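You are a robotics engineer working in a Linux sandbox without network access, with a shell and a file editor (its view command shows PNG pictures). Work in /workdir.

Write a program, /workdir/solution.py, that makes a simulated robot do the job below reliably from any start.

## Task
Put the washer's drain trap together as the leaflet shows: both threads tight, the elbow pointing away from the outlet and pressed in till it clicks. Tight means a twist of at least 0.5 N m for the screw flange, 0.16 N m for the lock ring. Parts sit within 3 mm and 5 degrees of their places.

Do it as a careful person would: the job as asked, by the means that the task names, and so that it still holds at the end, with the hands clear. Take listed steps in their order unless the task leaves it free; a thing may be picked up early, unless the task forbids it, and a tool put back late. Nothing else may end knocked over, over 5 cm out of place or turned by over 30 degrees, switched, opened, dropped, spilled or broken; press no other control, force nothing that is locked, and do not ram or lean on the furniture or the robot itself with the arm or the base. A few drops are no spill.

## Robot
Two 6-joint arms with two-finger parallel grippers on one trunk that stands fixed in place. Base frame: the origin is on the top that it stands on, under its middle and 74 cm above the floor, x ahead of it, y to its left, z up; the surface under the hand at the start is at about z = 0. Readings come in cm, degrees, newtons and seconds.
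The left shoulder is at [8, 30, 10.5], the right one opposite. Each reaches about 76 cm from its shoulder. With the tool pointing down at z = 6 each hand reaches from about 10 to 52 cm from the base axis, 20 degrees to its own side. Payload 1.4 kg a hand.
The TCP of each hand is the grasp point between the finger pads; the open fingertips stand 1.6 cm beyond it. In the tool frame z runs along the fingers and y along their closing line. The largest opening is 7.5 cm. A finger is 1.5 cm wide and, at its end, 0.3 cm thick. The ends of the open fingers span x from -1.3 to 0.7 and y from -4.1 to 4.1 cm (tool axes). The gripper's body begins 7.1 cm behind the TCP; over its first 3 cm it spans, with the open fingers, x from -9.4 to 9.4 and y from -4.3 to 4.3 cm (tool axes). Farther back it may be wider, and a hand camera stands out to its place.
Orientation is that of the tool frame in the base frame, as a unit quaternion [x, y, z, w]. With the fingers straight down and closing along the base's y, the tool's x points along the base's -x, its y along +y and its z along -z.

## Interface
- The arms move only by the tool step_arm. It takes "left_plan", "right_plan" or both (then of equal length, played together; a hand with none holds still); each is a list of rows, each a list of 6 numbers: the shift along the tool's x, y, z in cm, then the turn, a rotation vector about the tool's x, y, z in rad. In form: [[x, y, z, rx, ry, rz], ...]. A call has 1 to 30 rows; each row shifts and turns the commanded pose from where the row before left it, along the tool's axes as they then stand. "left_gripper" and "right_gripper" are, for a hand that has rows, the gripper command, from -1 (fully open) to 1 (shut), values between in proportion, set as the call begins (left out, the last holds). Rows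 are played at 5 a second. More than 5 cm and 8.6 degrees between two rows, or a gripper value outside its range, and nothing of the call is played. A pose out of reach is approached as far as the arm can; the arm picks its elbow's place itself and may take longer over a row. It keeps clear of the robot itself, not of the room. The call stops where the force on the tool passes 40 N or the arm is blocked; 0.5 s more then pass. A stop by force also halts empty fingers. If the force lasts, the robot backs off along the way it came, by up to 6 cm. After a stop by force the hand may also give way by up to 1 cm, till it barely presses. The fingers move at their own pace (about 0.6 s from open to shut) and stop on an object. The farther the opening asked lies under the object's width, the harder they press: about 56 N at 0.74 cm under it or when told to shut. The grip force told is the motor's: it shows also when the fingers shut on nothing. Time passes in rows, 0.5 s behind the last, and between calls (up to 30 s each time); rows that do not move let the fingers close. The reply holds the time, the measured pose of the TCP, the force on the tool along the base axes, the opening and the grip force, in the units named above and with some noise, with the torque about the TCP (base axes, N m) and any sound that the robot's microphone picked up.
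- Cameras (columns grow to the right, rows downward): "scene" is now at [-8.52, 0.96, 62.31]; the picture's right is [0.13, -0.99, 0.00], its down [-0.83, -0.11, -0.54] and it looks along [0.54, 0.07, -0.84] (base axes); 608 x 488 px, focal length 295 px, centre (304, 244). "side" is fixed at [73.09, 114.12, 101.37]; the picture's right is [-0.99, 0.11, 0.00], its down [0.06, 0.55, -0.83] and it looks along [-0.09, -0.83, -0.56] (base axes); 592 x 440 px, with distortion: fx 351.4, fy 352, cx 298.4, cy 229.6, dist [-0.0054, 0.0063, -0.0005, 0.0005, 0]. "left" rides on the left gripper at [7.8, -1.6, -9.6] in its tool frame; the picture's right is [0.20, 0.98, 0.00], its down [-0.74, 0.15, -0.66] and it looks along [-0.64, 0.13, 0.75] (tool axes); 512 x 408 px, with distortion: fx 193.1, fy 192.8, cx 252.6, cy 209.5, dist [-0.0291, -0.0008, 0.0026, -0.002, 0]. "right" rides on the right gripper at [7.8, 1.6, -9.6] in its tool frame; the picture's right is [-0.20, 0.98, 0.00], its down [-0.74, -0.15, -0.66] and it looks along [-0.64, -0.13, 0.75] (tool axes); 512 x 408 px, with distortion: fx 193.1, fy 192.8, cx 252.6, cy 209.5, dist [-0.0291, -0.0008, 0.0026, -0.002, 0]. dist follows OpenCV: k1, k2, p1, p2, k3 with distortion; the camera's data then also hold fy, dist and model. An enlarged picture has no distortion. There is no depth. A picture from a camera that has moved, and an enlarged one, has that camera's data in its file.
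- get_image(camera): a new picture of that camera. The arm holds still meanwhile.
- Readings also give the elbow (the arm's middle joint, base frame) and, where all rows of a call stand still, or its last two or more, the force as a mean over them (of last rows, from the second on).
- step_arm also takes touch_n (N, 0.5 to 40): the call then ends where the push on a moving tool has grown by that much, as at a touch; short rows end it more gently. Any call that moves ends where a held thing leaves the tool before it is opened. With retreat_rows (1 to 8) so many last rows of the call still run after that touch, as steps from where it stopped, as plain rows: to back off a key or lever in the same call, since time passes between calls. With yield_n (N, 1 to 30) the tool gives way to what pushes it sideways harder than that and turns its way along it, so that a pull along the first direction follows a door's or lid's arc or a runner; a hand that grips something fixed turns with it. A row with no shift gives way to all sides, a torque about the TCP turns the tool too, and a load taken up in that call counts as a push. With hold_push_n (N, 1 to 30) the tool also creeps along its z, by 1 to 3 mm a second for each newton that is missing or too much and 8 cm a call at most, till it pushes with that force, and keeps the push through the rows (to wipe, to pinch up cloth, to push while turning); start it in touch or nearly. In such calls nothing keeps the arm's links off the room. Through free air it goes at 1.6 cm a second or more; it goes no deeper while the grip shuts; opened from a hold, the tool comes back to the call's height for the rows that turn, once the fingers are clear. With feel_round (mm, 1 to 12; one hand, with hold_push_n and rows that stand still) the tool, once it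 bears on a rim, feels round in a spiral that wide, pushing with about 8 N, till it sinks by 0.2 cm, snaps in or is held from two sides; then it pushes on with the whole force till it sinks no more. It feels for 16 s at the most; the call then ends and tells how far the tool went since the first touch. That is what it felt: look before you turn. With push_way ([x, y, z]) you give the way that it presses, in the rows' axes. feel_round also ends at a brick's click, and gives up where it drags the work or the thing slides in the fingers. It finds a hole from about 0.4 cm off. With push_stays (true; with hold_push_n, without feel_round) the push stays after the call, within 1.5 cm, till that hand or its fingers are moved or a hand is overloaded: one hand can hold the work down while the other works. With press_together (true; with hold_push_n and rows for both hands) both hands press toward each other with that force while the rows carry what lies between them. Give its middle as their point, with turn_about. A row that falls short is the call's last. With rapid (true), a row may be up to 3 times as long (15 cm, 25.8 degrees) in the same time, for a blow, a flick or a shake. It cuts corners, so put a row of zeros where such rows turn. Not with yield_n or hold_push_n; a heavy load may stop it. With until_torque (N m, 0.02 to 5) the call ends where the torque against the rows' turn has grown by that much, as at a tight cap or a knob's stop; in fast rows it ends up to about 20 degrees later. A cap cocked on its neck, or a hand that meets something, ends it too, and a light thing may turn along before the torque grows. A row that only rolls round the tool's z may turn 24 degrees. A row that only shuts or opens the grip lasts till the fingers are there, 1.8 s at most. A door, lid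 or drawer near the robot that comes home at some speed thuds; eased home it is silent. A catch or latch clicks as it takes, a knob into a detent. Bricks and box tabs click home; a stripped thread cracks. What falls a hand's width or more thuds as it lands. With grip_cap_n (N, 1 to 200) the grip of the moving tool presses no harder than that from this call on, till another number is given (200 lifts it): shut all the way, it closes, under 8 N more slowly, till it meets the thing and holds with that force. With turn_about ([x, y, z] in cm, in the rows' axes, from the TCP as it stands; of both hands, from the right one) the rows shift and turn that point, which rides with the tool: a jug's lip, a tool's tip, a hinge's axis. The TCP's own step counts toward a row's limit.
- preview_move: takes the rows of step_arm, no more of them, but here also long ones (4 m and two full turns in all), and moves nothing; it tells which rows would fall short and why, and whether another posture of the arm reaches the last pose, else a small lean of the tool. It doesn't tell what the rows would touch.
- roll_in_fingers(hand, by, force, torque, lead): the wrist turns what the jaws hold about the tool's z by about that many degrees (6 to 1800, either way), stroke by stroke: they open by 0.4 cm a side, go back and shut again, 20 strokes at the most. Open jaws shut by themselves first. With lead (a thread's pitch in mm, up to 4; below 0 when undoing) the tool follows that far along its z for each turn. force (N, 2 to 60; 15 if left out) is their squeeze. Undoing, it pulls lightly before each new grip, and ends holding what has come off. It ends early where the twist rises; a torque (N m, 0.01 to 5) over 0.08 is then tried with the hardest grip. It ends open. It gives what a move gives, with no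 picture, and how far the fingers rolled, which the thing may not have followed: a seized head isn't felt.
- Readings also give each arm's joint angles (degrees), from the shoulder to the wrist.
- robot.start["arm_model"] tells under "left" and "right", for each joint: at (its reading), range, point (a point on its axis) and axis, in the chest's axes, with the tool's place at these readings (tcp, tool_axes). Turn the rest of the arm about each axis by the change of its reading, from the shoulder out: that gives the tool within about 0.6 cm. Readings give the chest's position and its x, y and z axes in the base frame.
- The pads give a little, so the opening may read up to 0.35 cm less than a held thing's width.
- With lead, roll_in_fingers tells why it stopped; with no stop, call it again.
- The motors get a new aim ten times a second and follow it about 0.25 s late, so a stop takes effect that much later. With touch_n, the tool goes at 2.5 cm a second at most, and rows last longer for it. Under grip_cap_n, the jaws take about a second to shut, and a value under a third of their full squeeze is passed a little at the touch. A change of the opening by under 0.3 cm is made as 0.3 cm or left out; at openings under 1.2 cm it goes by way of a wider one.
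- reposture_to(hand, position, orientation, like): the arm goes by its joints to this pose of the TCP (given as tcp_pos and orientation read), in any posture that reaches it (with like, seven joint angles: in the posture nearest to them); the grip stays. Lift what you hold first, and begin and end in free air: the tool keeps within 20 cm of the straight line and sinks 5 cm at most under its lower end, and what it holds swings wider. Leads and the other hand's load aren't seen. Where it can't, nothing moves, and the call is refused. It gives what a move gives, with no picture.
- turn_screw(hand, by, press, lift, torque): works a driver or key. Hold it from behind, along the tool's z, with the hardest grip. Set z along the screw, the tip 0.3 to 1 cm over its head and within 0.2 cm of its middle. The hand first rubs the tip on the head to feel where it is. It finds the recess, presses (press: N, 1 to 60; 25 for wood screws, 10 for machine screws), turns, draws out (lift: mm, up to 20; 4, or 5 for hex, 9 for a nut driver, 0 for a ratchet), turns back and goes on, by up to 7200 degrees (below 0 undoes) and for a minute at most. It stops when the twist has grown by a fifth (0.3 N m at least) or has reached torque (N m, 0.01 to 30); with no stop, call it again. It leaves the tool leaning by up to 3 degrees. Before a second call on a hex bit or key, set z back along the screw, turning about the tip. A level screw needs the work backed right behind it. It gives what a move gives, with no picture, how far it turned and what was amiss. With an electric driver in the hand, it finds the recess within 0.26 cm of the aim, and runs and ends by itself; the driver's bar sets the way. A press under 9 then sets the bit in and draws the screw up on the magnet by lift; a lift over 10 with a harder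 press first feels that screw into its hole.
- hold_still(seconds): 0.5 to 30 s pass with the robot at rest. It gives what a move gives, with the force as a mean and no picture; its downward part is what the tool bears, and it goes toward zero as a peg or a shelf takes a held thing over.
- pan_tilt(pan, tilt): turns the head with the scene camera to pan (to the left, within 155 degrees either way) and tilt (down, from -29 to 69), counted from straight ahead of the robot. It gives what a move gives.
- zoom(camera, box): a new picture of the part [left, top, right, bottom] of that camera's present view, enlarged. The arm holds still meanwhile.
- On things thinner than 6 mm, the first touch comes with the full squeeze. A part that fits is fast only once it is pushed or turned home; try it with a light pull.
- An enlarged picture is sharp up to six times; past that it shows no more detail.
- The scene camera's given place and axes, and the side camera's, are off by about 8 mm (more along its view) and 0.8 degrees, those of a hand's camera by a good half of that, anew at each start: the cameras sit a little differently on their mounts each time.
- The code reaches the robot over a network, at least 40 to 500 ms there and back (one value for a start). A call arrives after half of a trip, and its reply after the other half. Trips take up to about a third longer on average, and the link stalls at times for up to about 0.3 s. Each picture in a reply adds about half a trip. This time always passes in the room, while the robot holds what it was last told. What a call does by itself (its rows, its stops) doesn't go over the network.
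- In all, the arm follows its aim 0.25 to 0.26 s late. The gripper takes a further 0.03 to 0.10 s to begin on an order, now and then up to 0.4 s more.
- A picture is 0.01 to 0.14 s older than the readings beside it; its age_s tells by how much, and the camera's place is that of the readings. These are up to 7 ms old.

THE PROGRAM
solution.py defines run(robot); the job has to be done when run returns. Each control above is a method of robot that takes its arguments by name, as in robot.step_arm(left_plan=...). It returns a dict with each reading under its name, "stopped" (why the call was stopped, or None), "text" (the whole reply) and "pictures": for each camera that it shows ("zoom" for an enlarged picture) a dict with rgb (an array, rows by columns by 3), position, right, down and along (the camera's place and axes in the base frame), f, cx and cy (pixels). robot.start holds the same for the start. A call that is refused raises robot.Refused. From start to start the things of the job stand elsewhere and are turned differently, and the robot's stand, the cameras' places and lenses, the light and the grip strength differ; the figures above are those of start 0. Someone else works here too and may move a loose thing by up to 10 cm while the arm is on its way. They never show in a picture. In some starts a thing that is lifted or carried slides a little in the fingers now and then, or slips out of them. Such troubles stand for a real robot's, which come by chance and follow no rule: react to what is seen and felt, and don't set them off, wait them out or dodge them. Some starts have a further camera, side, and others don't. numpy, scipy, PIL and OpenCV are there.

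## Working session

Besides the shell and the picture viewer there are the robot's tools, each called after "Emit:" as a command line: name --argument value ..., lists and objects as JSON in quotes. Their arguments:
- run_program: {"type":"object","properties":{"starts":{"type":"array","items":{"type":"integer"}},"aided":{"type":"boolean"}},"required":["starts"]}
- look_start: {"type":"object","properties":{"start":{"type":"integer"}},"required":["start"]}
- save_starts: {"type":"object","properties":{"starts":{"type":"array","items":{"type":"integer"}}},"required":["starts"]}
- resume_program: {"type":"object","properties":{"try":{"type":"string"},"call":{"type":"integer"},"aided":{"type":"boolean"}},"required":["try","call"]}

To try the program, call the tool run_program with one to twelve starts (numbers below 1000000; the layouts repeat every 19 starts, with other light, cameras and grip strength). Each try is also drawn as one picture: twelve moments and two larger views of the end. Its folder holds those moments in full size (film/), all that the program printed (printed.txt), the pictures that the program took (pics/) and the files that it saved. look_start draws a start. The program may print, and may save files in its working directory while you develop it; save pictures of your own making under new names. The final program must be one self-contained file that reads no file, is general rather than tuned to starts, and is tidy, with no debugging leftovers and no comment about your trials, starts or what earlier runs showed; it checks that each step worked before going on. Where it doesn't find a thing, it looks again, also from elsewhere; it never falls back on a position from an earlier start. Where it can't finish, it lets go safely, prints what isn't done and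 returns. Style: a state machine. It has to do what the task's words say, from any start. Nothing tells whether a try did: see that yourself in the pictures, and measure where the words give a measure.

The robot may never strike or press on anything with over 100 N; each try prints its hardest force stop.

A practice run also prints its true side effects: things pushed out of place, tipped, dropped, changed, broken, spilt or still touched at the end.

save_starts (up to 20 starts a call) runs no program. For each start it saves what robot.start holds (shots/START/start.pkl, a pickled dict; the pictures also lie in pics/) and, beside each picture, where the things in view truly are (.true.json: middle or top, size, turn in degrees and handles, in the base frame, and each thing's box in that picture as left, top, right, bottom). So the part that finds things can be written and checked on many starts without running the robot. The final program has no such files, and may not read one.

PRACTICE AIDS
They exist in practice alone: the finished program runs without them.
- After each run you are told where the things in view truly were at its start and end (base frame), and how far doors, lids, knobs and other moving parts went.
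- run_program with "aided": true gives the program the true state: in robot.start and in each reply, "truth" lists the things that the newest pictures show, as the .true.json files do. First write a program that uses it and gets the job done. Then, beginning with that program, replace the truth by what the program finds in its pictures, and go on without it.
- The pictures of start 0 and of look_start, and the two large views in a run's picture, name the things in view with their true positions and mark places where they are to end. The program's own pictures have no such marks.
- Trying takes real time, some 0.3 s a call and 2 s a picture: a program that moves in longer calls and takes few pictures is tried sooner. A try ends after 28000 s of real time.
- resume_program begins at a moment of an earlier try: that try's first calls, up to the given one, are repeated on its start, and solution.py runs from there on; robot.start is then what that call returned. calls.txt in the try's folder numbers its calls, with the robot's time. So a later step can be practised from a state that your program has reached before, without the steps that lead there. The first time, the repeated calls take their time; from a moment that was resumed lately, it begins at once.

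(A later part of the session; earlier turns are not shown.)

```bash
cd /workdir && cat lib/g_hands.py
```

```text
from f_scene import *


# ---------------------------------------------------------------------------------------------------------- handling

YAWS = np.arange(-180, 180, 10) * DEG
SPARE = 1.6         # by how much the open fingers clear a part
PRESS = 30.         # N that the elbow's catch may ask for
DETOUR = 6.         # the cost of a grasp that only serves to set a part down elsewhere


class Missing(Trouble):
    """A part is not where it was believed to be."""


@dataclass
class Grasp:
    arm: Arm
    grip: Grip
    tool: np.ndarray        # in the part's frame
    aloft: bool = False     # the other hand holds the part up

    @property
    def opening(self):
        return min(self.grip.width + SPARE, WIDEST)

    def over(self, T, height):
        """The tool's pose for a part at T, drawn straight back or as nearly upward as the fingers' plane allows."""
        tool = T @ self.tool
        back = -tool[:3, 2] if self.aloft else unit(Z - tool[:3, 1] * tool[2, 1])
        return pose(p=np.multiply.outer(height, back)) @ tool

    def is_like(self, other, T):
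        """Whether it is much the same, for a part at T, as another grasp that is given in the station's frame."""
        twist = twist_to(T @ self.tool, other.tool, other.tool[:3, 3])
        return self.arm is other.arm and norm(twist[:3]) < 3 and norm(twist[3:]) < 20 * DEG

    def can_press(self, q):
        leads = self.arm.leads(q, self.grip.centre, PRESS)
        return self.grip is ELBOW.grips[0] and self.arm.chain.margin(q + leads) > 1 * DEG


def cramp(arm, tools):
    """A cost for tool poses that grows toward the joints' ends; infinite beyond them."""
    q = arm.joints_for(tools)
    margin = arm.chain.margin(q)
    return np.where(margin > 3 * DEG, np.maximum(15 * DEG - margin, 0) / (6 * DEG) + .3 * np.abs(q[..., 5]), np.inf)


def yaw_costs(part, yaws):
    return np.abs(wrap(yaws - AWAY)) * (part is ELBOW)


def off_course(T):
    """The turn that would point the elbow away from the outlet."""
    return wrap(AWAY - heading_of(T[:3, 0]))


def keep_heading(part, T, like):
    """The pose of a round part, turned about its axis to be nearest to another pose."""
    if part is ELBOW:
        return T
    R = T[:3, :3].T @ like[:3, :3]
    return T @ spin(np.arctan2(R[1, 0] - R[0, 1], R[0, 0] + R[1, 1]))


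class Hands(Scene):
    """Plans grasps, takes parts up and measures them."""

    def __init__(self, robot):
        super().__init__(robot)
        self.arm = self.arms[0]     # the one at work
        self.tried = []             # grasps, in the station's frame
        self.setbacks = 0           # with the part in work

    @property
    def leeway(self):
        """By how much a hand may brush what lies next to a part, once other ways have failed."""
        return np.clip(.1 * (self.setbacks - 1), 0, .5)

    # -- planning

    def yaw_for(self, grasp, part, hold):
        """The best heading for building in a part that is held like that, or None."""
        arm, heights = grasp.arm, np.array([[part.release], [part.entry + 2]])
        tools = shift(z=heights) @ spin(YAWS) @ inv(hold)
        costs = cramp(arm, tools).max(0) + yaw_costs(part, YAWS)
        for k in np.argsort(costs)[:min(12, np.isfinite(costs).sum()) * grasp.grip.builds]:
            gaps = self.clearance(arm, arm.joints_for(tools[:, k]), grasp.grip.width + .3, [part], False, False)
            if (gaps > [0, 1]).all():
                return YAWS[k]
        return None

    def options(self, part, T):
        """The grasps of a part at a pose that the arms reach, with their costs, cheapest first."""
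        options = []
        for arm, grip in product(self.arms, part.grips):
            tools = T @ grip.tools
            costs = grip.costs + np.maximum(cramp(arm, tools), cramp(arm, shift(z=4.) @ tools))
            costs += max(norm(T[:3, 3] - arm.base) - 35, 0) / 20
            costs += 4 * np.abs(tools[:, 2, 1]) + np.where(tools[:, 2, 2] < -.35, 1 + tools[:, 2, 2], np.inf)
            usable = np.flatnonzero(np.isfinite(costs))
            places = shift(z=part.entry + 2) @ spin(YAWS[::2, None]) @ grip.tools[usable]
            building = (cramp(arm, places) + yaw_costs(part, YAWS[::2, None])).min(0, initial=DETOUR)
            costs = costs[usable] + building * grip.builds
            options += [(cost, Grasp(arm, grip, grip.tools[k])) for cost, k in zip(costs, usable)]
        return sorted(options, key=itemgetter(0))

    def grasps(self, part, T):
        """Yields grasps that differ and have room, best first. Those like one that has failed come later."""
        rated, given = [], []
        for cost, grasp in self.options(part, T) + [(np.inf, None)]:
            while rated and rated[0][0] < cost:
                best = rated.pop(0)[1]
                if not any(best.is_like(other, T) for other in given):
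                    given.append(replace(best, tool=T @ best.tool))
                    yield best
            room = self.room_for(grasp, part, T) if grasp else -1.
            if room > .1 - self.leeway / 2:
                cost += 1.5 * max(1.2 - room, 0) + self.crowding(grasp, T)
                cost += 2 * sum(grasp.is_like(other, T) for other in self.tried)
                cost += DETOUR * (self.yaw_for(grasp, part, inv(grasp.tool)) is None)
                insort(rated, (cost, grasp), key=itemgetter(0))

    def crowding(self, grasp, T):
        """A cost for a hand that comes near an arm's base, which the robot is shy of."""
        centres, radii = grasp.arm.balls(grasp.arm.joints_for(T @ grasp.tool), grasp.opening)
        return max(9 - min((norm((centres - arm.base)[:, :2]) - radii)[:-12].min() for arm in self.arms), 0)

    def room_for(self, grasp, part, T):
        """The gap that a hand leaves to other things while it comes down on a part."""
        q = grasp.arm.joints_for(grasp.over(T, np.array([0, .7, 1.5, 2.5, 4])))
        if grasp.arm.chain.margin(q).min() < 1 * DEG:
            return -1.
        centres, radii = grasp.arm.balls(q, grasp.opening)
        if (part.gap(apply(inv(T), centres.reshape(-1, 3))).reshape(len(q), -1) - radii).min() < .05:
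            return -1.
        return self.clearance(grasp.arm, q[::2], grasp.opening, [part], False, False).min()

    def sweep(self, arm, part, height):
        """The pitch that allows the widest stroke round a threaded part on the trap, and that stroke's headings."""
        headings, best = heading_of(-arm.base) + np.arange(90, -91, -3) * DEG, (0., [])
        for pitch in np.array([22, 27, 17, 32, 38, 45]) * DEG:
            q = arm.joints_for(shift(z=height) @ part.grips[0].tool(headings, pitch))
            free = arm.chain.margin(q) > 5 * DEG
            if len(best[1]) > 30 and pitch > 35 * DEG or not free.any():
                continue
            free[free] = self.clearance(arm, q[free], WIDEST, [part]) > .4
            for run in np.split(np.arange(len(free)), np.flatnonzero(~free)):
                if free[run].sum() > len(best[1]) + 3:
                    best = pitch, headings[run[free[run]]]
        if not len(best[1]):
            raise Trouble('the %s arm cannot turn the %s' % (arm.side, part.name))
        return best

    def stroke(self, T):
        """A grasp of the elbow on the trap, and the angles through which it can turn it toward its heading."""
        grip, need, options = ELBOW.grips[0], off_course(T), []
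        for arm, total in product(self.arms, (need, need - np.copysign(2 * np.pi, need))):
            angles = np.linspace(0, total, int(abs(total) / (3 * DEG)) + 2)
            tools = spin(angles[:, None]) @ T @ grip.tools
            costs = np.maximum.accumulate(np.maximum(cramp(arm, tools), cramp(arm, shift(z=2.) @ tools)))
            for k, count in enumerate(np.isfinite(costs).sum(0)):
                if count > 1:
                    grasp, end = Grasp(arm, grip, grip.tools[k]), arm.joints_for(tools[count - 1, k])
                    last = count == len(angles) and grasp.can_press(end)
                    effort = arm.leads(end, grip.centre, PRESS) ** 2 @ STIFFNESS if last else 12
                    cost = 10 * abs(total - angles[count - 1]) + abs(total) + effort + .3 * costs[count - 1, k]
                    options.append((cost + .1 * grip.costs[k], grasp, angles[:count]))
        for _, grasp, angles in sorted(options, key=itemgetter(0)):
            path = grasp.arm.joints_for(spin(angles[::-3]) @ T @ grasp.tool)
            if min(self.room_for(grasp, ELBOW, T), *self.clearance(grasp.arm, path, 5., [ELBOW], False, False)) > .3:
                return grasp, angles
        raise Trouble('no way to turn the elbow')

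    def free_spots(self, part):
        """Points on the table or the board, and what share of a part's radius is not free round each."""
        places = grid((-26, BOARD_X[1] - 3), (-26, 27), 1.5)
        spokes = midpoints(7)[:, None, None] * turn(2, midpoints(16) * 2 * np.pi)[:, :, 0]
        rings = places[:, None, None] + (part.radius + .8) * spokes
        places[:, 2] = ground(places)
        free = self.gaps_to_things(rings + Z * (ground(rings)[..., None] + 1.1)) > 1
        lack = 1 - np.cumprod((free & (ground(rings) == places[:, 2, None, None])).all(2), 1).mean(1)
        if part is GASKET:
            places, lack = np.r_[places, [RAILS]], np.r_[lack, 0]
        return places[lack < .5], lack[lack < .5]

    def berth(self, arm):
        """A pose in which to let go of the part in the hand, so that it comes to rest as well as can be."""
        part, count, uniform = arm.load, 12000, self.random.uniform
        places, lack = self.free_spots(part)
        if not len(places):
            raise Trouble('no room to set the %s down' % part.name)
        picks = self.random.choice(len(places), count, p=.01 ** lack / (.01 ** lack).sum())
        places, lack = places[picks], lack[picks]
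        R = turn(2, uniform(-np.pi, np.pi, count)) @ turn(1, np.pi + uniform(-1.3, 1.3, count)) @ arm.hold[:3, :3]
        places[:, 2] -= (R[:, 2] @ (part.skin - part.centre).T).min(1)
        poses = pose(R, places) @ pose(p=-part.centre)
        tools = poses @ inv(arm.hold)
        costs = np.maximum(cramp(arm, tools), cramp(arm, shift(z=4.) @ tools)) + part.unrest(R) + 25 * lack
        costs += norm(places - apply(arm.tool @ arm.hold, part.centre)) / 15
        costs += 2 * (R[..., 2] * unit((places - arm.base) * [1, 1, 0])).sum(1) * (part is not ELBOW)
        costs -= self.gaps_to_things(places * [1, 1, 0] + 8 * Z).clip(0, 7)
        for batch in np.array_split(np.argsort(costs), count // 60):
            batch = batch[np.isfinite(costs[batch])]
            if len(batch):
                free = self.clearance(arm, arm.joints_for(tools[batch]), arm.width + 2, (), False, False) > .3
                free &= self.gaps_to_things(apply(poses[batch], part.skin[::3]) + .5 * Z).min(1) > .3
                if free.any():
                    return poses[batch[free][0]]
        raise Trouble('no place to set the %s down' % part.name)

    def takeovers(self, giver):
        """Yields the grasps that the other hand could build in with and has room for beside this one, best first."""
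        part, taker, options = giver.load, self.other(giver), []
        held = hand_balls(giver.width + SPARE, giver.mount[:3, 3])
        centres = apply(inv(giver.hold), held[:, :3])
        for grip in part.grips:
            hand = hand_balls(grip.width + SPARE, taker.mount[:3, 3])
            for cost, tool in zip(grip.costs, grip.tools) if grip.builds else []:
                gap = (norm(apply(tool, hand[:, None, :3]) - centres) - hand[:, 3:] - held[:, 3]).min()
                options.append((cost - 2 * min(gap, 4), gap, Grasp(taker, grip, tool, True)))
        for _, gap, grasp in sorted(options, key=itemgetter(0)):
            if gap > .8 and self.yaw_for(grasp, part, inv(grasp.tool)) is not None:
                yield grasp

    def meeting(self, giver):
        """A grasp for the other hand and a pose of the part in the air, to pass it over; None if there is none."""
        count, back = 4000, shift(z=-np.array([[0.], [7]]))
        places = apply(giver.stand, self.random.uniform((18, -10, 14), (34, 10, 32), (count, 3)))
        poses = pose(Rotation.from_quat(self.random.normal(size=(count, 4))).as_matrix(), places)
        q = giver.joints_for(poses @ inv(giver.hold) @ back)
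        effort = cramp(giver, poses @ inv(giver.hold) @ back).max(0) + places[:, 2] / 10
        for grasp in islice(self.takeovers(giver), 40):
            costs = effort + cramp(grasp.arm, poses @ grasp.tool @ back).max(0)
            for k in np.argsort(costs)[:min(20, np.isfinite(costs).sum())]:
                room = self.clearance(giver, q[:, k], with_other=False).min()
                if min(room, self.room_for(grasp, giver.load, poses[k])) > 3:
                    return grasp, poses[k]
        return None

    # -- taking

    def see_part(self, views, part, guesses, doubt, reach, broods=1):
        """The pose of a part near the guesses, or None. Less will do for one that the fingers are felt to hold."""
        found = locate(views, part, guesses, doubt, reach, .07, broods)
        if found.score < part.match + .05:
            wider = locate(views, part, guesses, 8 * doubt, reach + .7, .07, broods + 3)
            found = wider if wider.score > found.score + .04 and wider.evidence > found.evidence else found
        held = any(arm.load is part and arm.width > EMPTY for arm in self.arms)
        seen = found.score > .2 if held else found.score > min(.8 * part.match, .27) and part.suits(found)
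        return keep_heading(part, found.pose, guesses[0]) if seen and found.share > .15 else None

    def refresh(self, arm, part):
        """Measures a loose part against the hand that is about to take it."""
        guess = self.poses[part]
        view = self.snap(arm, apply(guess, part.centre), part.radius + 1.5)
        view.slack = ANCHORED_SLACK
        T = self.see_part([view], part, [guess], spread([.3, .3, .15], 3 * DEG), 1.5)
        if T is None:
            raise Missing('the %s is not where it was' % part.name)
        self.poses[part] = T
        return T

    def drift(self, arm, part):
        """Where the trap, with a part on it, stands by an arm's own reckoning."""
        view = self.anchored(arm, apply(self.poses[part], part.centre), part.radius)
        return arm.tool @ arm.mount @ inv(view.camera)

    def approach(self, part, grasps):
        """Brings a hand over a part, for the first of the grasps that it can get to."""
        for grasp in grasps:
            arm = grasp.arm
            *overs, at = arm.joints_for(grasp.over(self.poses[part], np.array([9., 7, 5.5, 4, -1.5])))
            overs = np.array(overs)
            overs = overs[(arm.chain.margin(overs) > 1 * DEG) & (self.clearance(arm, overs, with_other=False) > .6)]
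            if len(overs):
                self.make_room(arm)
                arm.resync()
                arm.open(grasp.opening)
                way = self.route(arm, overs[0])
                if way is not None and self.gap_to_other(arm, *arm.balls(at)) > 1.5 and arm.would_follow([*way, at]):
                    self.arm = arm
                    self.take(arm, way)
                    return grasp
        raise Trouble('no way to take the %s' % part.name)

    def seize(self, grasp, part, on_trap):
        """Comes down on a part, shuts the fingers on it and checks their width."""
        arm = grasp.arm
        T = self.poses[part] if on_trap else self.refresh(arm, part)
        arm.glide(grasp.over(T, 3.))
        T = self.drift(arm, part) @ T if on_trap else self.refresh(arm, part)
        if self.room_for(grasp, part, self.poses[part]) < -self.leeway:
            raise Trouble('no room for the fingers at the %s' % part.name)
        arm.glide(grasp.over(T, 1.6), .7)
        arm.settle(grasp.over(T, 1.6), grasp.grip.centre, .15)
        arm.glide(grasp.over(T, .45), .4)
        arm.settle(grasp.over(T, 0), grasp.grip.centre)
        if norm(arm.tool[:3, 3] - grasp.over(T, 0)[:3, 3]) > .4:
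            raise Trouble('the fingers did not get round the %s' % part.name)
        arm.shut(5 if grasp.grip.soft else part.force)
        if not grasp.grip.fits(arm.width):
            raise Trouble('the fingers did not take the %s' % part.name)
        arm.load, arm.hold = part, inv(arm.tool) @ T
        del self.poses[part]

    def lift(self, arm, height=3.5):
        """Raises the part in the hand by a height, and at least clear of the trap if it is there."""
        T = arm.tool @ arm.hold
        if norm(T[:2, 3]) < 5:
            height = max(height, arm.load.entry + 1.2 - T[2, 3])
        arm.glide(shift(z=height) @ arm.tool, .6)

    def rise(self, arm):
        """Raises an empty hand above the things on the table, by the shoulder alone."""
        q = arm.q - np.outer(np.arange(0, 50, 2) * DEG, np.eye(6)[1])
        free = arm.chain.margin(q[1:]) > min(arm.chain.margin(arm.q), .05) - .01
        self.take(arm, q[1:][free & (arm.tool_at(q)[:-1, 2, 3] < TALLEST + 3)][-1:])

    def release(self, arm, T):
        """Opens the fingers on a part that then lies at T; only a little inside the pot or a bore."""
        tight = arm.width < 2.5 or arm.load is CUP and norm(T[:2, 3]) < 2
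        arm.relax()
        arm.open(arm.width + (.8 if tight else SPARE + .2))
        self.poses[arm.load], arm.load = T, None

    @staticmethod
    def retire(arm):
        """Takes a hand straight back from a part that the other one keeps."""
        arm.load = None
        arm.resync()
        arm.relax()
        arm.open(max(arm.width + (.8 if arm.width < 2.5 else SPARE), arm.opening))
        arm.glide(arm.tool @ shift(z=-5.), .7)

    def back_off(self, arm, distance=4.):
        """Draws the fingers off whatever is between them, within their own plane and as nearly upward as can be."""
        ways = turn(1, np.arange(-100, 101, 10) * DEG) @ -Z @ arm.tool[:3, :3].T
        q = arm.joints_for(pose(p=ways[:, None] * np.linspace(.25, 1, 4)[:, None] * distance) @ arm.tool)
        free = arm.chain.margin(q).min(1) > 0
        if not free.any():
            raise Trouble('the %s arm cannot draw back' % arm.side)
        gaps = self.clearance(arm, q[free].reshape(-1, 6)).reshape(-1, 4)
        merit = 2 * np.minimum(gaps.min(1), .2) + .3 * np.minimum(gaps[:, -1], 2) + 2 * ways[free, 2]
        arm.glide(pose(p=ways[free][merit.argmax()] * distance) @ arm.tool, .7)

    def feel(self, arm, widely=False):
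        """Finds how the part sits in the fingers."""
        part, guess = arm.load, arm.tool @ arm.hold
        view = self.snap(arm, apply(guess, part.centre), part.radius + 1 + widely)
        view.slack = ANCHORED_SLACK
        doubt = spread(.25, np.array([3, 8, 3]) * DEG, arm.tool[:3, :3]) * (1 + 5 * widely)
        T = self.see_part([view], part, [guess], doubt, 1. + widely, 2 + 3 * widely)
        if T is None or arm.width < EMPTY:
            raise Missing('the %s is not in the fingers' % part.name)
        arm.hold = inv(arm.tool) @ T

    # -- measuring at the trap

    def anchored(self, arm, point, radius):
        """A view of the trap whose camera pose is set right by the trap's own edges."""
        low = np.array([0, 0, 7.])
        view = self.snap(arm, (point + low) / 2, max(7.5, norm(point - low) / 2 + radius))
        trap = Shape(STATION, *[Placed(part, self.poses[part]) for part in self.built])
        riding = [(shape, T) for shape, T in view.blockers if shape is not STATION and shape not in self.built]
        view.blockers, view.slack = riding, spread(.01, .05 * DEG)
        doubt = spread(.3, 1 * DEG)
        found = locate([view], trap, [np.eye(4)], doubt, 1., .08, 0, point)
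        if found.score < .4:
            view.blockers, view.slack = self.blockers(), doubt
            return view
        view.camera = inv(found.pose) @ view.camera
        view.slack = inv(found.information + inv(doubt)) + ANCHORED_SLACK
        view.blockers = self.blockers()
        k = self.arms.index(arm)
        view.blockers[k] = view.blockers[k][0], inv(found.pose) @ view.blockers[k][1]
        return view

    def measure(self, part, guesses, doubt, reach=.8, broods=1):
        """The pose of a part at the trap, from both hands' cameras; None if they don't show it there."""
        point = apply(guesses[0], part.centre)
        views = [self.anchored(arm, point, part.radius + reach - .8) for arm in self.arms if self.faces(arm, point)]
        T = self.see_part(views, part, guesses, doubt, reach, broods) if views else None
        return None if T is None or apply(T, part.centre)[2] < part.seat + part.centre[2] - .7 else T

    def search_trap(self, arm, part):
        """Looks for a part in or on the trap."""
        self.make_room(arm)
        self.aim(arm, part.entry * Z, 24, 60 * DEG, radius=5, of=PARTS + [STATION])
        self.watch(arm, part.entry, 35 * DEG)
        guesses = [shift(z=z) @ spin(yaw) for z in (part.entry, part.release, part.seat)
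                   for yaw in (YAWS[::3] if part is ELBOW else [0.])]
        T = self.measure(part, guesses, spread(.6, 10 * DEG), 2.5, 5)
        if T is not None:
            self.poses[part] = T
        return T is not None

    @staticmethod
    def faces(arm, point):
        local = apply(inv(arm.tool @ arm.mount), point)
        return 4 < local[2] < 40 and abs(local[0]) < local[2] and abs(local[1]) < .85 * local[2]

    def watch(self, arm, height, elevation=25 * DEG):
        """Has the other arm look at the trap from the side."""
        watcher, point = self.other(arm), np.array([0, 0, height])
        beside = heading_of((arm.tool @ arm.mount)[:3, 3]) + np.pi / 2 * np.sign(arm.chain.base[1])
        return self.aim(watcher, point, 26, elevation, beside, radius=4, of=PARTS + [STATION], room=2.)
```

```bash
cd /workdir && for s in 3 22 41 60 79 98 117; do for d in runs/*_start$s; do [ -d $d ] && { echo "== $d"; grep -E "^Setback|^Not done|put together" $d/printed.txt | sort | uniq -c | head -6; }; done; done; cat harness.py | head -90; cat dev_solution.py
```

```text
== runs/008_start3
== runs/009_start3
== runs/010_start3
== runs/016_start3
== runs/036_start3
      5 Setback: the gasket caught on its way in.
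== runs/041_start3
      1 Setback: no room to set the flange down.
     14 Setback: the cup sits badly in the fingers.
      2 Setback: the fingers did not get round the cup.
      1 Setback: the gasket is not where it was.
      4 Setback: the gasket was not found.
      4 Setback: the left arm cannot get there.
== runs/037_start22
      1 Not done: not built in: basket, lock ring, bush, elbow.
     13 Setback: the fingers did not get round the basket.
== runs/039_start22
== runs/040_start22
      1 Setback: no room for the fingers at the lock ring.
      1 The drain trap is put together.
== runs/042_start41
== runs/043_start60
      1 Setback: the left arm cannot get there.
      1 The drain trap is put together.
== runs/046_start79
      1 Setback: the elbow caught on its way in.
      2 Setback: the left arm cannot get there.
      1 The drain trap is put together.
== runs/047_start98
      1 Not done: not built in: basket, lock ring, bush, elbow.
     14 Setback: no room for the fingers at the basket.
      2 Setback: no way to take the basket.
      3 Setback: test drop.
      1 Setback: the cup caught on its way in.
      1 Setback: the fingers did not get round the pipe.
== runs/051_start117
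      1 Not done: not built in: lock ring, bush, elbow.
      2 Setback: the left arm cannot get there.
      1 Setback: the lock ring could not be lined up.
      2 Setback: the lock ring is not seen in the fingers.
      1 Setback: the lock ring is not seen on the trap.
      6 Setback: the lock ring is not where it was.
"dev harness: logs, checkpoints"
import os; os.environ['OMP_NUM_THREADS']='1'
import sys,pickle,time,json,traceback,re; sys.path[:0]=['/workdir/lib','/workdir']
import h_job,g_hands,f_scene,e_arm,c_vision
from h_job import *
import rec,dev
np.set_printoptions(suppress=True,linewidth=200,precision=2)
OUT=[None]; CTX={}
def say(*a): print(*a,file=OUT[0] or sys.stdout,flush=True)
def ps(T): return '(%.2f %.2f %.2f t%.1f@%.0f y%.0f)'%(*T[:3,3],tilt_of(T)/DEG,heading_of(T[:3,2])/DEG,heading_of(levelled(T)[:,0])/DEG)
def calls(): 
    r=CTX.get('robot'); return CTX.get('base',0)+r.i if r else 0
def truth(part):
    r=CTX.get('robot'); t=getattr(r,'__dict__',{}).get('truth',{})
    if rec.TRUE[part.name] not in t or 'trap board' not in t: return ''
    B=np.array(t['trap board']['centre'])*[1,1,0]+[2,0,0]; x=t[rec.TRUE[part.name]]
    return 'TRUE %s t%s y%s'%(np.array(x['centre'])-B,x['tilt'],x['yaw'])
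_send=Arm.send
def send(self,commands,opening=None,**o):
    r=_send(self,commands,opening,**o); R=self.reply; s=self.side
    CTX.setdefault('data',[]).append((s,self.q.copy(),self.pull.copy(),np.r_[R[s+'_wrist_force'],R[s+'_torque']],len(commands),self.chain))
    extra=[l for l in R['text'].split('\n') if not re.match(r'(t:|left_|right_|chest|head|left joints|right joints|truth|stops so far)',l)]
    if CTX.get('verbose',1): say('  #%d %s n%d %s%s tool%s w%.2f g%.0f F%s M%s %s'%(calls(),s[0],len(commands),'' if opening is None else 'open%.1f '%opening,o or '',ps(self.tool),self.width,R[s+'_grasp_force'],np.array(R[s+'_wrist_force']),np.array(R[s+'_torque']),' | '.join(extra)[:400]))
    return r
Arm.send=send
_locate=c_vision.locate
def locate(views,shape,guesses,*a,**k):
    t=time.process_time(); f=_locate(views,shape,guesses,*a,**k); nm=getattr(shape,'name','station')
    say('  #%d fit %s v%d s%.2f k%.2f e%.0f sh%.2f %s c%s from%s %s'%(calls(),nm,len(views),f.score,f.colour,f.evidence,f.share,ps(f.pose),apply(f.pose,shape.centre) if nm!='station' else '',ps(guesses[0]),truth(shape) if nm!='station' else ''))
    if CTX.get('draw',1) and (nm!='station' or CTX.get('draw')==2):
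        os.makedirs('dbg',exist_ok=True); CTX['n']=CTX.get('n',0)+1
        for j,v in enumerate(views): cv2.imwrite('dbg/%04d_%03d_%s_%d.jpg'%(calls(),CTX['n'],nm.replace(' ',''),j),dev.draw(v,[(shape,f.pose)]))
    return f
for m in (f_scene,g_hands,h_job): m.locate=locate
def _print(*a):
    say('PRINT',*a); __builtins__['print'](*a) if isinstance(__builtins__,dict) else __builtins__.print(*a)
    if sys.exc_info()[0]: say('   at',' < '.join('%s:%d'%(f.name,f.lineno) for f in traceback.extract_tb(sys.exc_info()[2])[:0:-1]))
h_job.print=_print
def begin(robot,ck=None):
    OUT[0]=open('out.txt','w'); robot=rec.Rec(robot); CTX.update(robot=robot,base=0)
    if ck is None: J=Job(robot); return J,J.start
    keep=robot.start; robot.start=pickle.load(open('/workdir/shots/0/start.pkl','rb')); J=Job(robot); robot.start=keep
    x=rec.load(ck,robot); CTX['base'],K=x[:2]
    for a,b in zip(K.arms,J.arms): a.__dict__={**b.__dict__,**a.__dict__}
    if 'ready' not in K.__dict__: J.ready=True
    J.__dict__.update({k:v for k,v in K.__dict__.items() if v is not None})
    if len(x)==2: return J,J.pick
    robot.truth.update(x[3])
    if J.grasp is not None: J.grasp.grip=min((g for p in PARTS for g in p.grips),key=lambda g:abs(g.width-J.grasp.grip.width)+norm(g.centre-J.grasp.grip.centre)+abs(g.aside-J.grasp.grip.aside))
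    return J,getattr(J,x[2])
def mark(J,state):
    r=CTX['robot']; name=J.part.name.replace(' ','') if len(J.built)<8 else 'end'
    say('== #%d %s %s cpu%.0f wall%.0f t%.0f'%(calls(),name,state.__name__,time.process_time(),time.time()-T0,max(a.reply['t'] for a in J.arms)))
    rec.dump((calls(),J,state.__name__,r.truth),'ck_%04d_%s_%s.pkl'%(calls(),name,state.__name__),r)
T0=time.time()
def drive(J,state,until=lambda J,s:False):
    try:
        while state:
            mark(J,state)
            if until(J,state) or time.time()-T0>5400: break
            state=J.step(state)
    except Exception: say(traceback.format_exc()); print('CRASH')
    return state
def report(J):
    r=CTX['robot']; t=r.truth
    if 'trap board' not in t: return
    B=np.array(t['trap board']['centre'])*[1,1,0]+[2,0,0]
    say('REPORT','; '.join(p.name+(' --' if p not in J.poses else ' %.2f t%d/%d'%(norm(apply(J.poses[p],p.centre)+B-t[rec.TRUE[p.name]]['centre']),tilt_of(J.poses[p])/DEG,t[rec.TRUE[p.name]]['tilt'])) for p in PARTS),'cpu%.0f'%time.process_time())
def end(): CTX['robot'].save(); pickle.dump(CTX.get('data'),open('data.pkl','wb'))
_wf=Arm.would_follow
def wf(self,way):
    r=_wf(self,way); say('  #%d preview %s q%s %s'%(calls(),self.side,(way[-1]/DEG).round(),r)); return r
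Arm.would_follow=wf
def number():
    return int(re.search(r'start(\d+)',os.getcwd())[1])
import sys; sys.path.insert(0,'/workdir')
from harness import *
def run(robot):
    J,s=begin(robot)
    drive(J,s)
    report(J)
    end()
```

```bash
cd /workdir && cat lib/f_scene.py
```

```text
from e_arm import *


# ------------------------------------------------------------------------------------------------------------- scene

POLE = Shape(post(1, 0, 4., 75), post(0, 0, 7.5, 6))
PEDESTAL = Shape(post(0, 0, 5.5, 14), block((-5, 5), (-11, 11), (0, 1)))
POT_ALONE = Shape(*POT, tint='grey')
POT_TOP = np.array([0, 0, 10.])
TALLEST = 11.       # no loose thing on the table is higher
BOARD_CHROMA = np.array([.33, -.38])
# Spots on an arm's side of the table, with the elevation to look from, round by round.
LOOKOUTS = [[(-18, 10, 70), (-2, 21, 70), (-15, 25, 65)], [(-22, 0, 55), (0, 12, 45), (-6, 30, 50)],
            [(-26, 14, 60), (8, 0, 75), (-12, 36, 60), (6, 30, 70)]]
LOOSE_SLACK, ANCHORED_SLACK = spread(.15, .4 * DEG), spread(.025, .15 * DEG)


def ground(points):
    """Height of the table, the board, the pot's stand or the gasket's rails under points."""
    x, y = points[..., 0], points[..., 1]
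    on_board = (x > BOARD_X[0]) & (x < BOARD_X[1]) & (np.abs(y) < BOARD_Y[1])
    on_stand = (np.abs(x) < 7.4) & (np.abs(y) < 8.4)
    on_rail = (np.abs(x - RAILS[0]) < 6.5) & (np.abs(np.abs(y - RAILS[1]) - 3.55) < .8)
    return np.select([on_stand, on_rail, on_board], [2.9, RAILS[2], BOARD_TOP])


def rested(shape, R, place):
    """The pose of a shape that is turned by R and set down with its middle over a place."""
    T = pose(R, np.r_[place[:2], 0] - R @ shape.centre)
    skin = apply(T, shape.skin)
    return shift(z=(ground(skin) - skin[:, 2]).max()) @ T


def grounded(view, shape, T):
    """A pose moved along the line of sight until the shape rests on the ground."""
    eye, middle = view.camera[:3, 3], apply(T, shape.centre)
    for _ in range(2):
        height = apply(rested(shape, T[:3, :3], middle), shape.centre)[2]
        middle = eye + (middle - eye) * (height - eye[2]) / (middle[2] - eye[2])
    return rested(shape, T[:3, :3], middle)


def patches(views, shape, turns, places, count):
    """The places at which the views agree best on a patch of the shape's colour, size and outline."""
    skin = shape.skin[np.linspace(0, len(shape.skin) - 1, 37).astype(int)] - shape.centre
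    skin *= np.maximum(1 - .3 * (not shape.plain) / norm(skin), 0)[:, None]
    bodies = [places[:, None] + skin @ R.T for R in turns]
    bodies = [body + Z * (ground(body) - body[..., 2]).max(1)[:, None, None] for body in bodies]
    shown, scores = np.array([view.shows(places + Z * 2) for view in views]), np.zeros((len(turns), len(places)))
    for view, inside in zip(views, shown):
        like = cv2.GaussianBlur(view.likeness(shape.tint), (0, 0), 1.5)
        round_it = turn(2, midpoints(14) * 2 * np.pi)[:, :, 0] @ view.camera[:3, :3].T * (shape.radius + .6)
        for score, body in zip(scores, bodies if inside.any() else []):
            inner, outer = [sample(like, view.project(points)).mean(1)
                            for points in (body[inside], body[inside].mean(1)[:, None] + round_it)]
            score[inside] += inner - .7 * outer
    colour, best = scores.max(0) / (shown.sum(0) + .3), []
    while len(best) < 12 and colour.max() > .03:
        k = colour.argmax()
        poses = [rested(shape, turns[j], places[k]) for j in np.argsort(-scores[:, k])[:2]]
        showing = list(compress(views, shown[:, k]))
        edges = max(sum(max(slide(view, shape, T, 1.5, .25)[0], 0) for view in showing) for T in poses)
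        best.append((edges / (len(showing) + .3) + .7 * colour[k], k))
        colour = np.where(norm(places - places[k]) < min(shape.radius + 1, 4), 0, colour)
    return [places[k] for _, k in sorted(best, reverse=True)[:count]]


def pose_at(view, part, place):
    """The best match of a part near a place, whichever way it lies."""
    fits, doubt = [], spread([.7, .7, .4], 7 * DEG)
    for rest in part.rests:
        slid = [slide(view, part, rested(part, R, place), 3., .2) for R in part.turns(rest, np.pi / 8, part.leans)]
        guesses = [grounded(view, part, T) for _, T in sorted(slid, key=lambda each: -each[0])[:8]]
        fits.append(locate([view], part, guesses, doubt, 1., .1, 3))
    found = best_of(fits)
    if part is ELBOW and norm(found.pose[:3, 3] - PEG) < 2.2 and tilt_of(found.pose) < 30 * DEG:
        return locate([view], part, [pose(levelled(found.pose), PEG)], spread(.3, 1.5 * DEG), 1., .1)
    end_for_end = found.pose @ pose(turn(0, np.pi), 2 * part.centre)
    return found if part is GASKET else best_of([found, fit([view], part, end_for_end, doubt)])


def grid(xs, ys, step):
    return np.stack(np.meshgrid(np.arange(*xs, step), np.arange(*ys, step), [0.]), -1).reshape(-1, 3)


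class Scene:
    """Both arms, and what is known of the things round them."""

    def __init__(self, robot):
        self.robot, self.random = robot, np.random.default_rng(0)
        self.arms = [Arm(robot, 'left'), Arm(robot, 'right')]
        self.poses, self.built = {}, []     # of the parts that no hand holds, by shape; the parts that are in place
        self.keep_above = TALLEST           # dropped once the parts are found
        self.sightings = []                 # of the station
        self.leaflet = FAR_SIDE, shift(x=BOARD_X[1] + 2)    # all of that side is taken until it is measured

    @property
    def station_known(self):
        return bool(self.sightings)

    def other(self, arm):
        return self.arms[arm is self.arms[0]]

    # -- keeping clear

    def things(self, but=()):
        fixed = [(PEDESTAL, pose(arm.stand[:3, :3], arm.base * [1, 1, 0])) for arm in self.arms]
        fixed += [(POLE, self.arms[0].stand)] + [(STATION, np.eye(4)), self.leaflet] * self.station_known
        return fixed + [(shape, T) for shape, T in self.poses.items() if shape not in but]

    def gaps(self, points, but=()):
        """Distances from points to the table and the things on it."""
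        flat = points.reshape(-1, 3)
        gap = flat[:, 2] - self.keep_above
        for shape, T in self.things(but):
            near = norm(flat - apply(T, shape.centre)) < shape.radius + np.minimum(gap, 8)
            gap[near] = np.minimum(gap[near], shape.gap(apply(inv(T), flat[near])))
        return gap.reshape(points.shape[:-1])

    def gap_to_other(self, arm, centres, radii):
        """The least gap between each set of an arm's balls and the other arm."""
        others, other_radii = self.other(arm).balls(self.other(arm).q)
        own, big = (radii > 1) | (radii < .16), other_radii > .35
        return (norm(centres[..., own, None, :] - others[big]) - other_radii[big] - radii[own, None]).min((-2, -1))

    def clearance(self, arm, q, width=None, but=(), with_load=True, with_other=True):
        """The least gap that the arm leaves to anything, for each row of joint angles."""
        centres, radii = arm.balls(q, width)
        gap = (self.gaps(centres[:, :-5], but) - radii[:-5]).min(1)
        hand = norm(centres[:, :-12, None] - centres[:, None, -5:]) - radii[:-12, None] - radii[-5:]
        gap = np.minimum(gap, hand.min((1, 2)))
        if with_other:
            gap = np.minimum(gap, self.gap_to_other(arm, centres, radii) - 2)
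        if arm.load and with_load:
            gap = np.minimum(gap, self.gaps(apply(arm.tool_at(q) @ arm.hold, arm.load.skin[::3]), but).min(1))
        return gap

    def route(self, arm, goal, room=2.):
        """Joint waypoints to a goal that keep clear of everything, or None."""
        ends = np.array([arm.q, goal])
        tight = self.clearance(arm, ends) - .25
        places = arm.tool_at(ends)[:, :3, 3]
        for attempt in range(250):
            size = min(attempt / 60, 1.5)
            shares = [[], [.5], [.1, .9], [.15], [.85]][attempt and 1 + attempt % 4]
            vias = [arm.q + t * (goal - arm.q) + size * (self.random.normal(0, .2, 6) - [0, .35, .15, 0, 0, 0])
                    for t in shares]
            way = np.array([arm.q, *vias, goal])
            if len(vias) and arm.chain.margin(way[1:-1]).min() < 3 * DEG:
                continue
            path = np.concatenate([np.linspace(a, b, int(norm((b - a) * [1, 1, 1, .5, .4, .3]) / .05) + 2)
                                   for a, b in zip(way, way[1:])])
            away = norm(arm.tool_at(path)[:, None, :3, 3] - places)
            if arm.chain.margin(path).min() < min(arm.chain.margin(ends).min() - 1 * DEG, 0):
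                continue
            if (self.clearance(arm, path) > np.minimum(room, (tight + .25 * away).min(1))).all():
                return way[1:]
        return None

    def travel(self, arm, goal):
        way = self.route(arm, goal)
        if way is None:
            self.make_room(arm)
            way = self.route(arm, goal)
        if way is None:
            raise Trouble('no free way for the %s arm' % arm.side)
        self.take(arm, way)

    def take(self, arm, way):
        for q in way:
            arm.resync()
            arm.swing(q, 2. if arm.load else 3.2)

    def park(self, arm):
        """Draws an arm back to its own side. False if there is no free way."""
        goal = np.array([20 * np.sign(arm.chain.base[1]), -35, 82, 88, 0, 0]) * DEG
        way = self.route(arm, goal) if np.abs(goal - arm.q).max() > 3 * DEG else []
        self.take(arm, [] if way is None else way)
        return way is not None

    def make_room(self, arm):
        """Has the other arm draw back; this one first gives way to it if need be."""
        if not self.park(self.other(arm)) and self.park(arm):
            self.park(self.other(arm))

    # -- looking

    def blockers(self, arm=None):
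        hands = [(hand_shape(each.width), each.tool) for each in self.arms]
        loads = [(each.load, each.tool @ each.hold) for each in self.arms if each.load]
        return hands + loads + self.things()

    def snap(self, arm, point, radius):
        """An enlarged picture of a ball, from where the arm stands."""
        local, lens = apply(inv(arm.tool @ arm.mount), point), arm.lens
        if local[2] < 2:
            raise Trouble('the %s camera looks elsewhere' % arm.side)
        size = np.array(lens['rgb'].shape[1::-1]) - 1.
        stretch = norm(local) / local[2]
        half = np.minimum(max(lens['f'] * radius / local[2] * stretch ** .5, 36) * np.array([1.25, 1]), size / 2)
        middle = np.clip(local[:2] / local[2] * lens['f'] + [lens['cx'], lens['cy']], half, size - half)
        picture = self.robot.zoom(camera=arm.side, box=np.r_[middle - half, middle + half].round(1).tolist())
        picture = picture['pictures']['zoom']
        arm.note(camera_pose(picture) @ inv(arm.given_mount))
        return View(picture, arm.tool @ arm.mount, LOOSE_SLACK, self.blockers(), arm.cast)

    def aim(self, arm, point, distance, elevation, azimuth=None, roll=None, radius=3., of=(), room=3.):
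        """Moves an arm to where its camera sees a ball from about that distance and direction. False if it can't."""
        count, normal = 4000, self.random.normal
        R = (turn(2, heading_of(point - arm.base) + normal(0, .5, count)) @ turn(1, normal(2.8, .55, count))
             @ turn(0, normal(0, .4, count)) @ turn(2, normal(0, .9, count)) @ arm.mount[:3, :3])
        top = -.12 - radius / distance
        sight = unit(np.c_[normal(0, .15, count), top - np.abs(normal(0, .15, count)), np.ones(count)])
        away, reach = -(R @ sight[..., None])[..., 0], distance * self.random.uniform(.85, 1.5, count)
        eyes = point + reach[:, None] * away
        q = arm.joints_for(pose(R, eyes) @ inv(arm.mount))
        cost = np.abs(np.arcsin(away[:, 2]) - elevation) / (8 * DEG) + np.abs(reach / distance - 1) * 8
        cost += .5 * norm(q - arm.q) + 3 * norm(sight[:, :2]) + (0 if roll is None else 4 * np.abs(q[:, 5] - roll))
        if azimuth is not None:
            cost += np.abs(wrap(heading_of(away) - azimuth)) * np.cos(elevation) / (12 * DEG)
        order = np.argsort(cost)
        order = order[arm.chain.margin(q[order]) > 5 * DEG]
        others = [(shape, inv(T)) for shape, T in self.things() if shape not in of]
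        others.append((hand_shape(self.other(arm).width), inv(self.other(arm).tool)))
        probes, tries = point + .4 * radius * np.r_[np.eye(3), -np.eye(3)[:2]], 0
        for batch in np.array_split(order, len(order) // 40 + 1) if len(order) else []:
            for k in batch[self.clearance(arm, q[batch]) > room]:
                if all(shape.hits(apply(back, eyes[k]), apply(back, probes)).min() > .93 for shape, back in others):
                    way, tries = self.route(arm, q[k]), tries + 1
                    if way is not None or tries == 4:
                        self.take(arm, [] if way is None else way)
                        return way is not None
        return False

    # -- calibration

    def find_mount(self, arm):
        """Finds how the camera sits on the hand from pictures of the fingers."""
        views, hands = [], []
        for opening in (2., WIDEST):
            arm.open(opening)
            view = self.snap(arm, apply(arm.tool, -1.2 * Z), 5.2)
            view.camera, view.slack, view.blockers = arm.given_mount, spread(.01, .05 * DEG), []
            views.append(view)
            hands.append(hand_shape(arm.width))
        eye, sight = arm.given_mount[:3, 3], unit(arm.given_mount[:3, 3])
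        starts = []
        for depth in np.arange(-1.2, 1.3, .3):
            slid = [slide(view, hand, pose(p=depth * sight), 1.3, .06) for view, hand in zip(views, hands)]
            starts.append((sum(score for score, _ in slid), [T for _, T in slid]))
        starts.sort(key=lambda each: -each[0])
        fits = [fit(views, hands, np.eye(4), spread(.5, .8 * DEG), each, .1, np.zeros(3)) for _, each in starts[:3]]
        found = max(fits, key=lambda each: each.score)
        if found.score > .45:
            arm.mount = inv(found.pose) @ arm.given_mount

    def see_station(self, arm, view, guesses, rough):
        """Finds the station in a view and keeps what that tells of the arm. False if it isn't found."""
        view.blockers = view.blockers[:2]
        doubt, reach = (spread(1.2, 4 * DEG), 6) if rough else (spread(.5, 1.2 * DEG), 3)
        found = locate([view], STATION, guesses, doubt, reach, .3, 6 if rough else 2, POT_TOP)
        if found.score < .55 or found.share < .25:
            return False
        view.camera = inv(found.pose) @ view.camera
        lever = np.eye(6)
        lever[:3, 3:] = np.cross(POT_TOP - apply(view.camera @ inv(arm.mount), arm.chain.wrist), np.eye(3))
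        back = np.kron(np.eye(2), found.pose[:3, :3].T)
        doubt = back @ inv(found.information) @ back.T + lever @ spread(.08, .3 * DEG) @ lever.T
        self.sightings.append((arm, arm.q, arm.trail, view.camera, inv(np.linalg.cholesky(doubt))))
        board = grid((-14, 11), (-28, 29), 1.) + Z * BOARD_TOP
        board = board[(np.abs(board[:, :2]) > [9, 10]).any(1) & view.shows(board)]
        if len(board) > 150:
            arm.cast = np.median(sample(view.chroma(), view.project(board)[None])[0], 0) - BOARD_CHROMA
        self.calibrate()
        return True

    def calibrate(self):
        """Fits the robot's stand and both arms' errors to all sightings of the station."""
        def misses(x):
            terms = [x[3:]]
            for each, errors in zip(self.arms, x[3:].reshape(2, -1)):
                each.stand, each.errors = inv(pose(turn(2, x[2]), (x[0], x[1], 0))), errors * ERRORS
                own = [sighting[1:] for sighting in self.sightings if sighting[0] is each]
                if own:
                    q, trail, cameras, whiten = map(np.array, zip(*own))
                    miss = (whiten @ twist_to(each.tool_at(q, trail) @ each.mount, cameras, POT_TOP)[..., None])[..., 0]
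                    terms.append((miss / (1 + (miss ** 2).sum(1, keepdims=True) / 25) ** .25).ravel())
            return np.concatenate(terms)

        arm, q, _, camera, _ = self.sightings[0]
        station = arm.chain.tool(q) @ arm.mount @ inv(camera)
        first = np.r_[station[:2, 3], heading_of(station[:3, 0]), np.zeros(2 * len(ERRORS))]
        misses(least_squares(misses, first, method='lm', max_nfev=400).x)

    def find_station(self, arm):
        """Looks for the pot in front of the robot, from several places if need be."""
        for y, elevation in ((0, 55), (10, 40), (-10, 40), (0, 70)):
            if self.aim(arm, np.array([35., y, 5]), 38, elevation * DEG, radius=12, room=5):
                view = self.snap(arm, np.array([35., y, 5]), 24)
                turns = turn(2, np.arange(4) * np.pi / 2)
                for place in patches([view], POT_ALONE, turns, grid((15, 55), (-30, 30), 1.5), 4):
                    guesses = [pose(turn(2, a), place + z * unit(view.camera[:3, 3] - place))
                               for a in np.arange(48) * np.pi / 24 for z in (-2.5, 0, 2.5)]
                    if self.see_station(arm, self.snap(arm, place + POT_TOP / 2, 15), guesses, True):
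                        return

    def learn(self, arm):
        """Sights the station from varied postures until the arm's errors are known."""
        side, seen = np.sign(arm.chain.base[1]), 0
        plan = [(30, 50, 0), (24, 30, 50), (24, 65, -50), (32, 25, -35), (22, 45, 20), (30, 65, 70), (24, 25, -70),
                (26, 40, 0), (28, 55, 35), (28, 35, -20)]
        for distance, elevation, roll in plan:
            if seen < 7 and self.aim(arm, POT_TOP / 2, distance, elevation * DEG, roll=side * roll * DEG, radius=9,
                                     of=[STATION], room=4 if seen < 2 else 2):
                view = self.snap(arm, POT_TOP / 2, 15)
                seen += self.see_station(arm, view, [np.eye(4)], seen < 3)
        if seen < 4:
            raise Trouble('the %s camera does not make out the pot' % arm.side)

    # -- finding things

    def find_leaflet(self, arm):
        """Measures where the leaflet stands behind the board."""
        middle = np.array([BOARD_X[1] + 9, 0, 9])
        if self.aim(arm, middle, 42, 35 * DEG, np.pi, radius=10, of=[FAR_SIDE, STATION]):
            view = self.snap(arm, middle, 40)
            view.blockers.remove(self.leaflet)
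            guesses = [pose(turn(2, a * DEG), foot) for a in range(-9, 10, 3)
                       for foot in grid((BOARD_X[1] + 2, BOARD_X[1] + 10), (-10, 11), 1.5)]
            found = locate([view], LEAFLET, guesses, spread([.6, .6, .1], np.array([.3, 1, 2]) * DEG), 1., .4, 2)
            if found.score > .35 and found.share > .6:
                self.leaflet = LEAFLET, shift(x=-.8) @ found.pose

    def survey(self, wanted):
        """Finds parts on the table, looking from more places while one is missing."""
        self.keep_above = TALLEST
        for spots in LOOKOUTS:
            views = []
            for arm in self.arms:
                self.make_room(arm)
                for x, y, elevation in spots:
                    spot = np.array([x, y * np.sign(arm.chain.base[1]), 0.])
                    if self.aim(arm, spot, 33, elevation * DEG, radius=8, of=[STATION] + PARTS):
                        views.append(self.snap(arm, spot, 25))
            for part in sorted(wanted, key=lambda part: (part is CUP, part is ELBOW, part is FLANGE)):
                if views and part not in self.poses:
                    self.search(part, views)
            if all(part in self.poses for part in wanted):
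                break
        self.keep_above = 0.

    def search(self, part, views):
        """Looks closely at the places where wide views suggest a part, until it is found."""
        places = grid((-36, BOARD_X[1] + 12), (-46, 46), 1.1)
        ahead = apply(inv(self.arms[0].stand), places)[:, 0] > -2
        places = places[ahead & (self.gaps_to_things(places + Z * np.maximum(ground(places) + 1.5, 3.5)[:, None]) > 1)]
        turns = [R for rest in part.rests for R in part.turns(rest, np.pi / 3, part.leans[::3])]
        for place in patches(views, part, turns, places, 3):
            T = self.inspect(part, place)
            if T is not None:
                self.poses[part] = T
                return

    def inspect(self, part, place):
        """The pose of a part near a place if close looks from two sides agree on it, else None."""
        views, guesses, azimuth, middle = [], [], None, place + Z * (ground(place) + 2)
        for arm in np.repeat(sorted(self.arms, key=lambda each: abs(norm(place - each.base) - 28)), 2):
            if len(views) < 2 and self.aim(arm, middle, 24, 56 * DEG, azimuth, radius=part.radius, of=[part]):
                views.append(self.snap(arm, middle, part.radius + 3.5))
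                found = pose_at(views[-1], part, middle * [1, 1, 0])
                if found.score < .17 and not guesses:
                    return None
                guesses.append(found.pose)
                middle = apply(found.pose, part.centre)
                azimuth = heading_of(views[0].camera[:3, 3] - middle)
                azimuth += np.copysign(75 * DEG, wrap(heading_of(arm.base - middle) - azimuth))
        if not views:
            return None
        found, (leaflet, T) = locate(views, part, guesses, spread(.4, 6 * DEG), 1.2, .1, 3), self.leaflet
        printed = leaflet.gap(apply(inv(T) @ found.pose, part.skin)).min() < -1.6
        good = found.score > part.match * (.8 if len(views) > 1 else 1) and found.share > .5 and part.suits(found)
        return found.pose if good and not printed else None

    def gaps_to_things(self, points):
        gaps = [shape.gap(apply(inv(T), points.reshape(-1, 3))) for shape, T in self.things()]
        return np.min(gaps, 0).reshape(points.shape[:-1])
```

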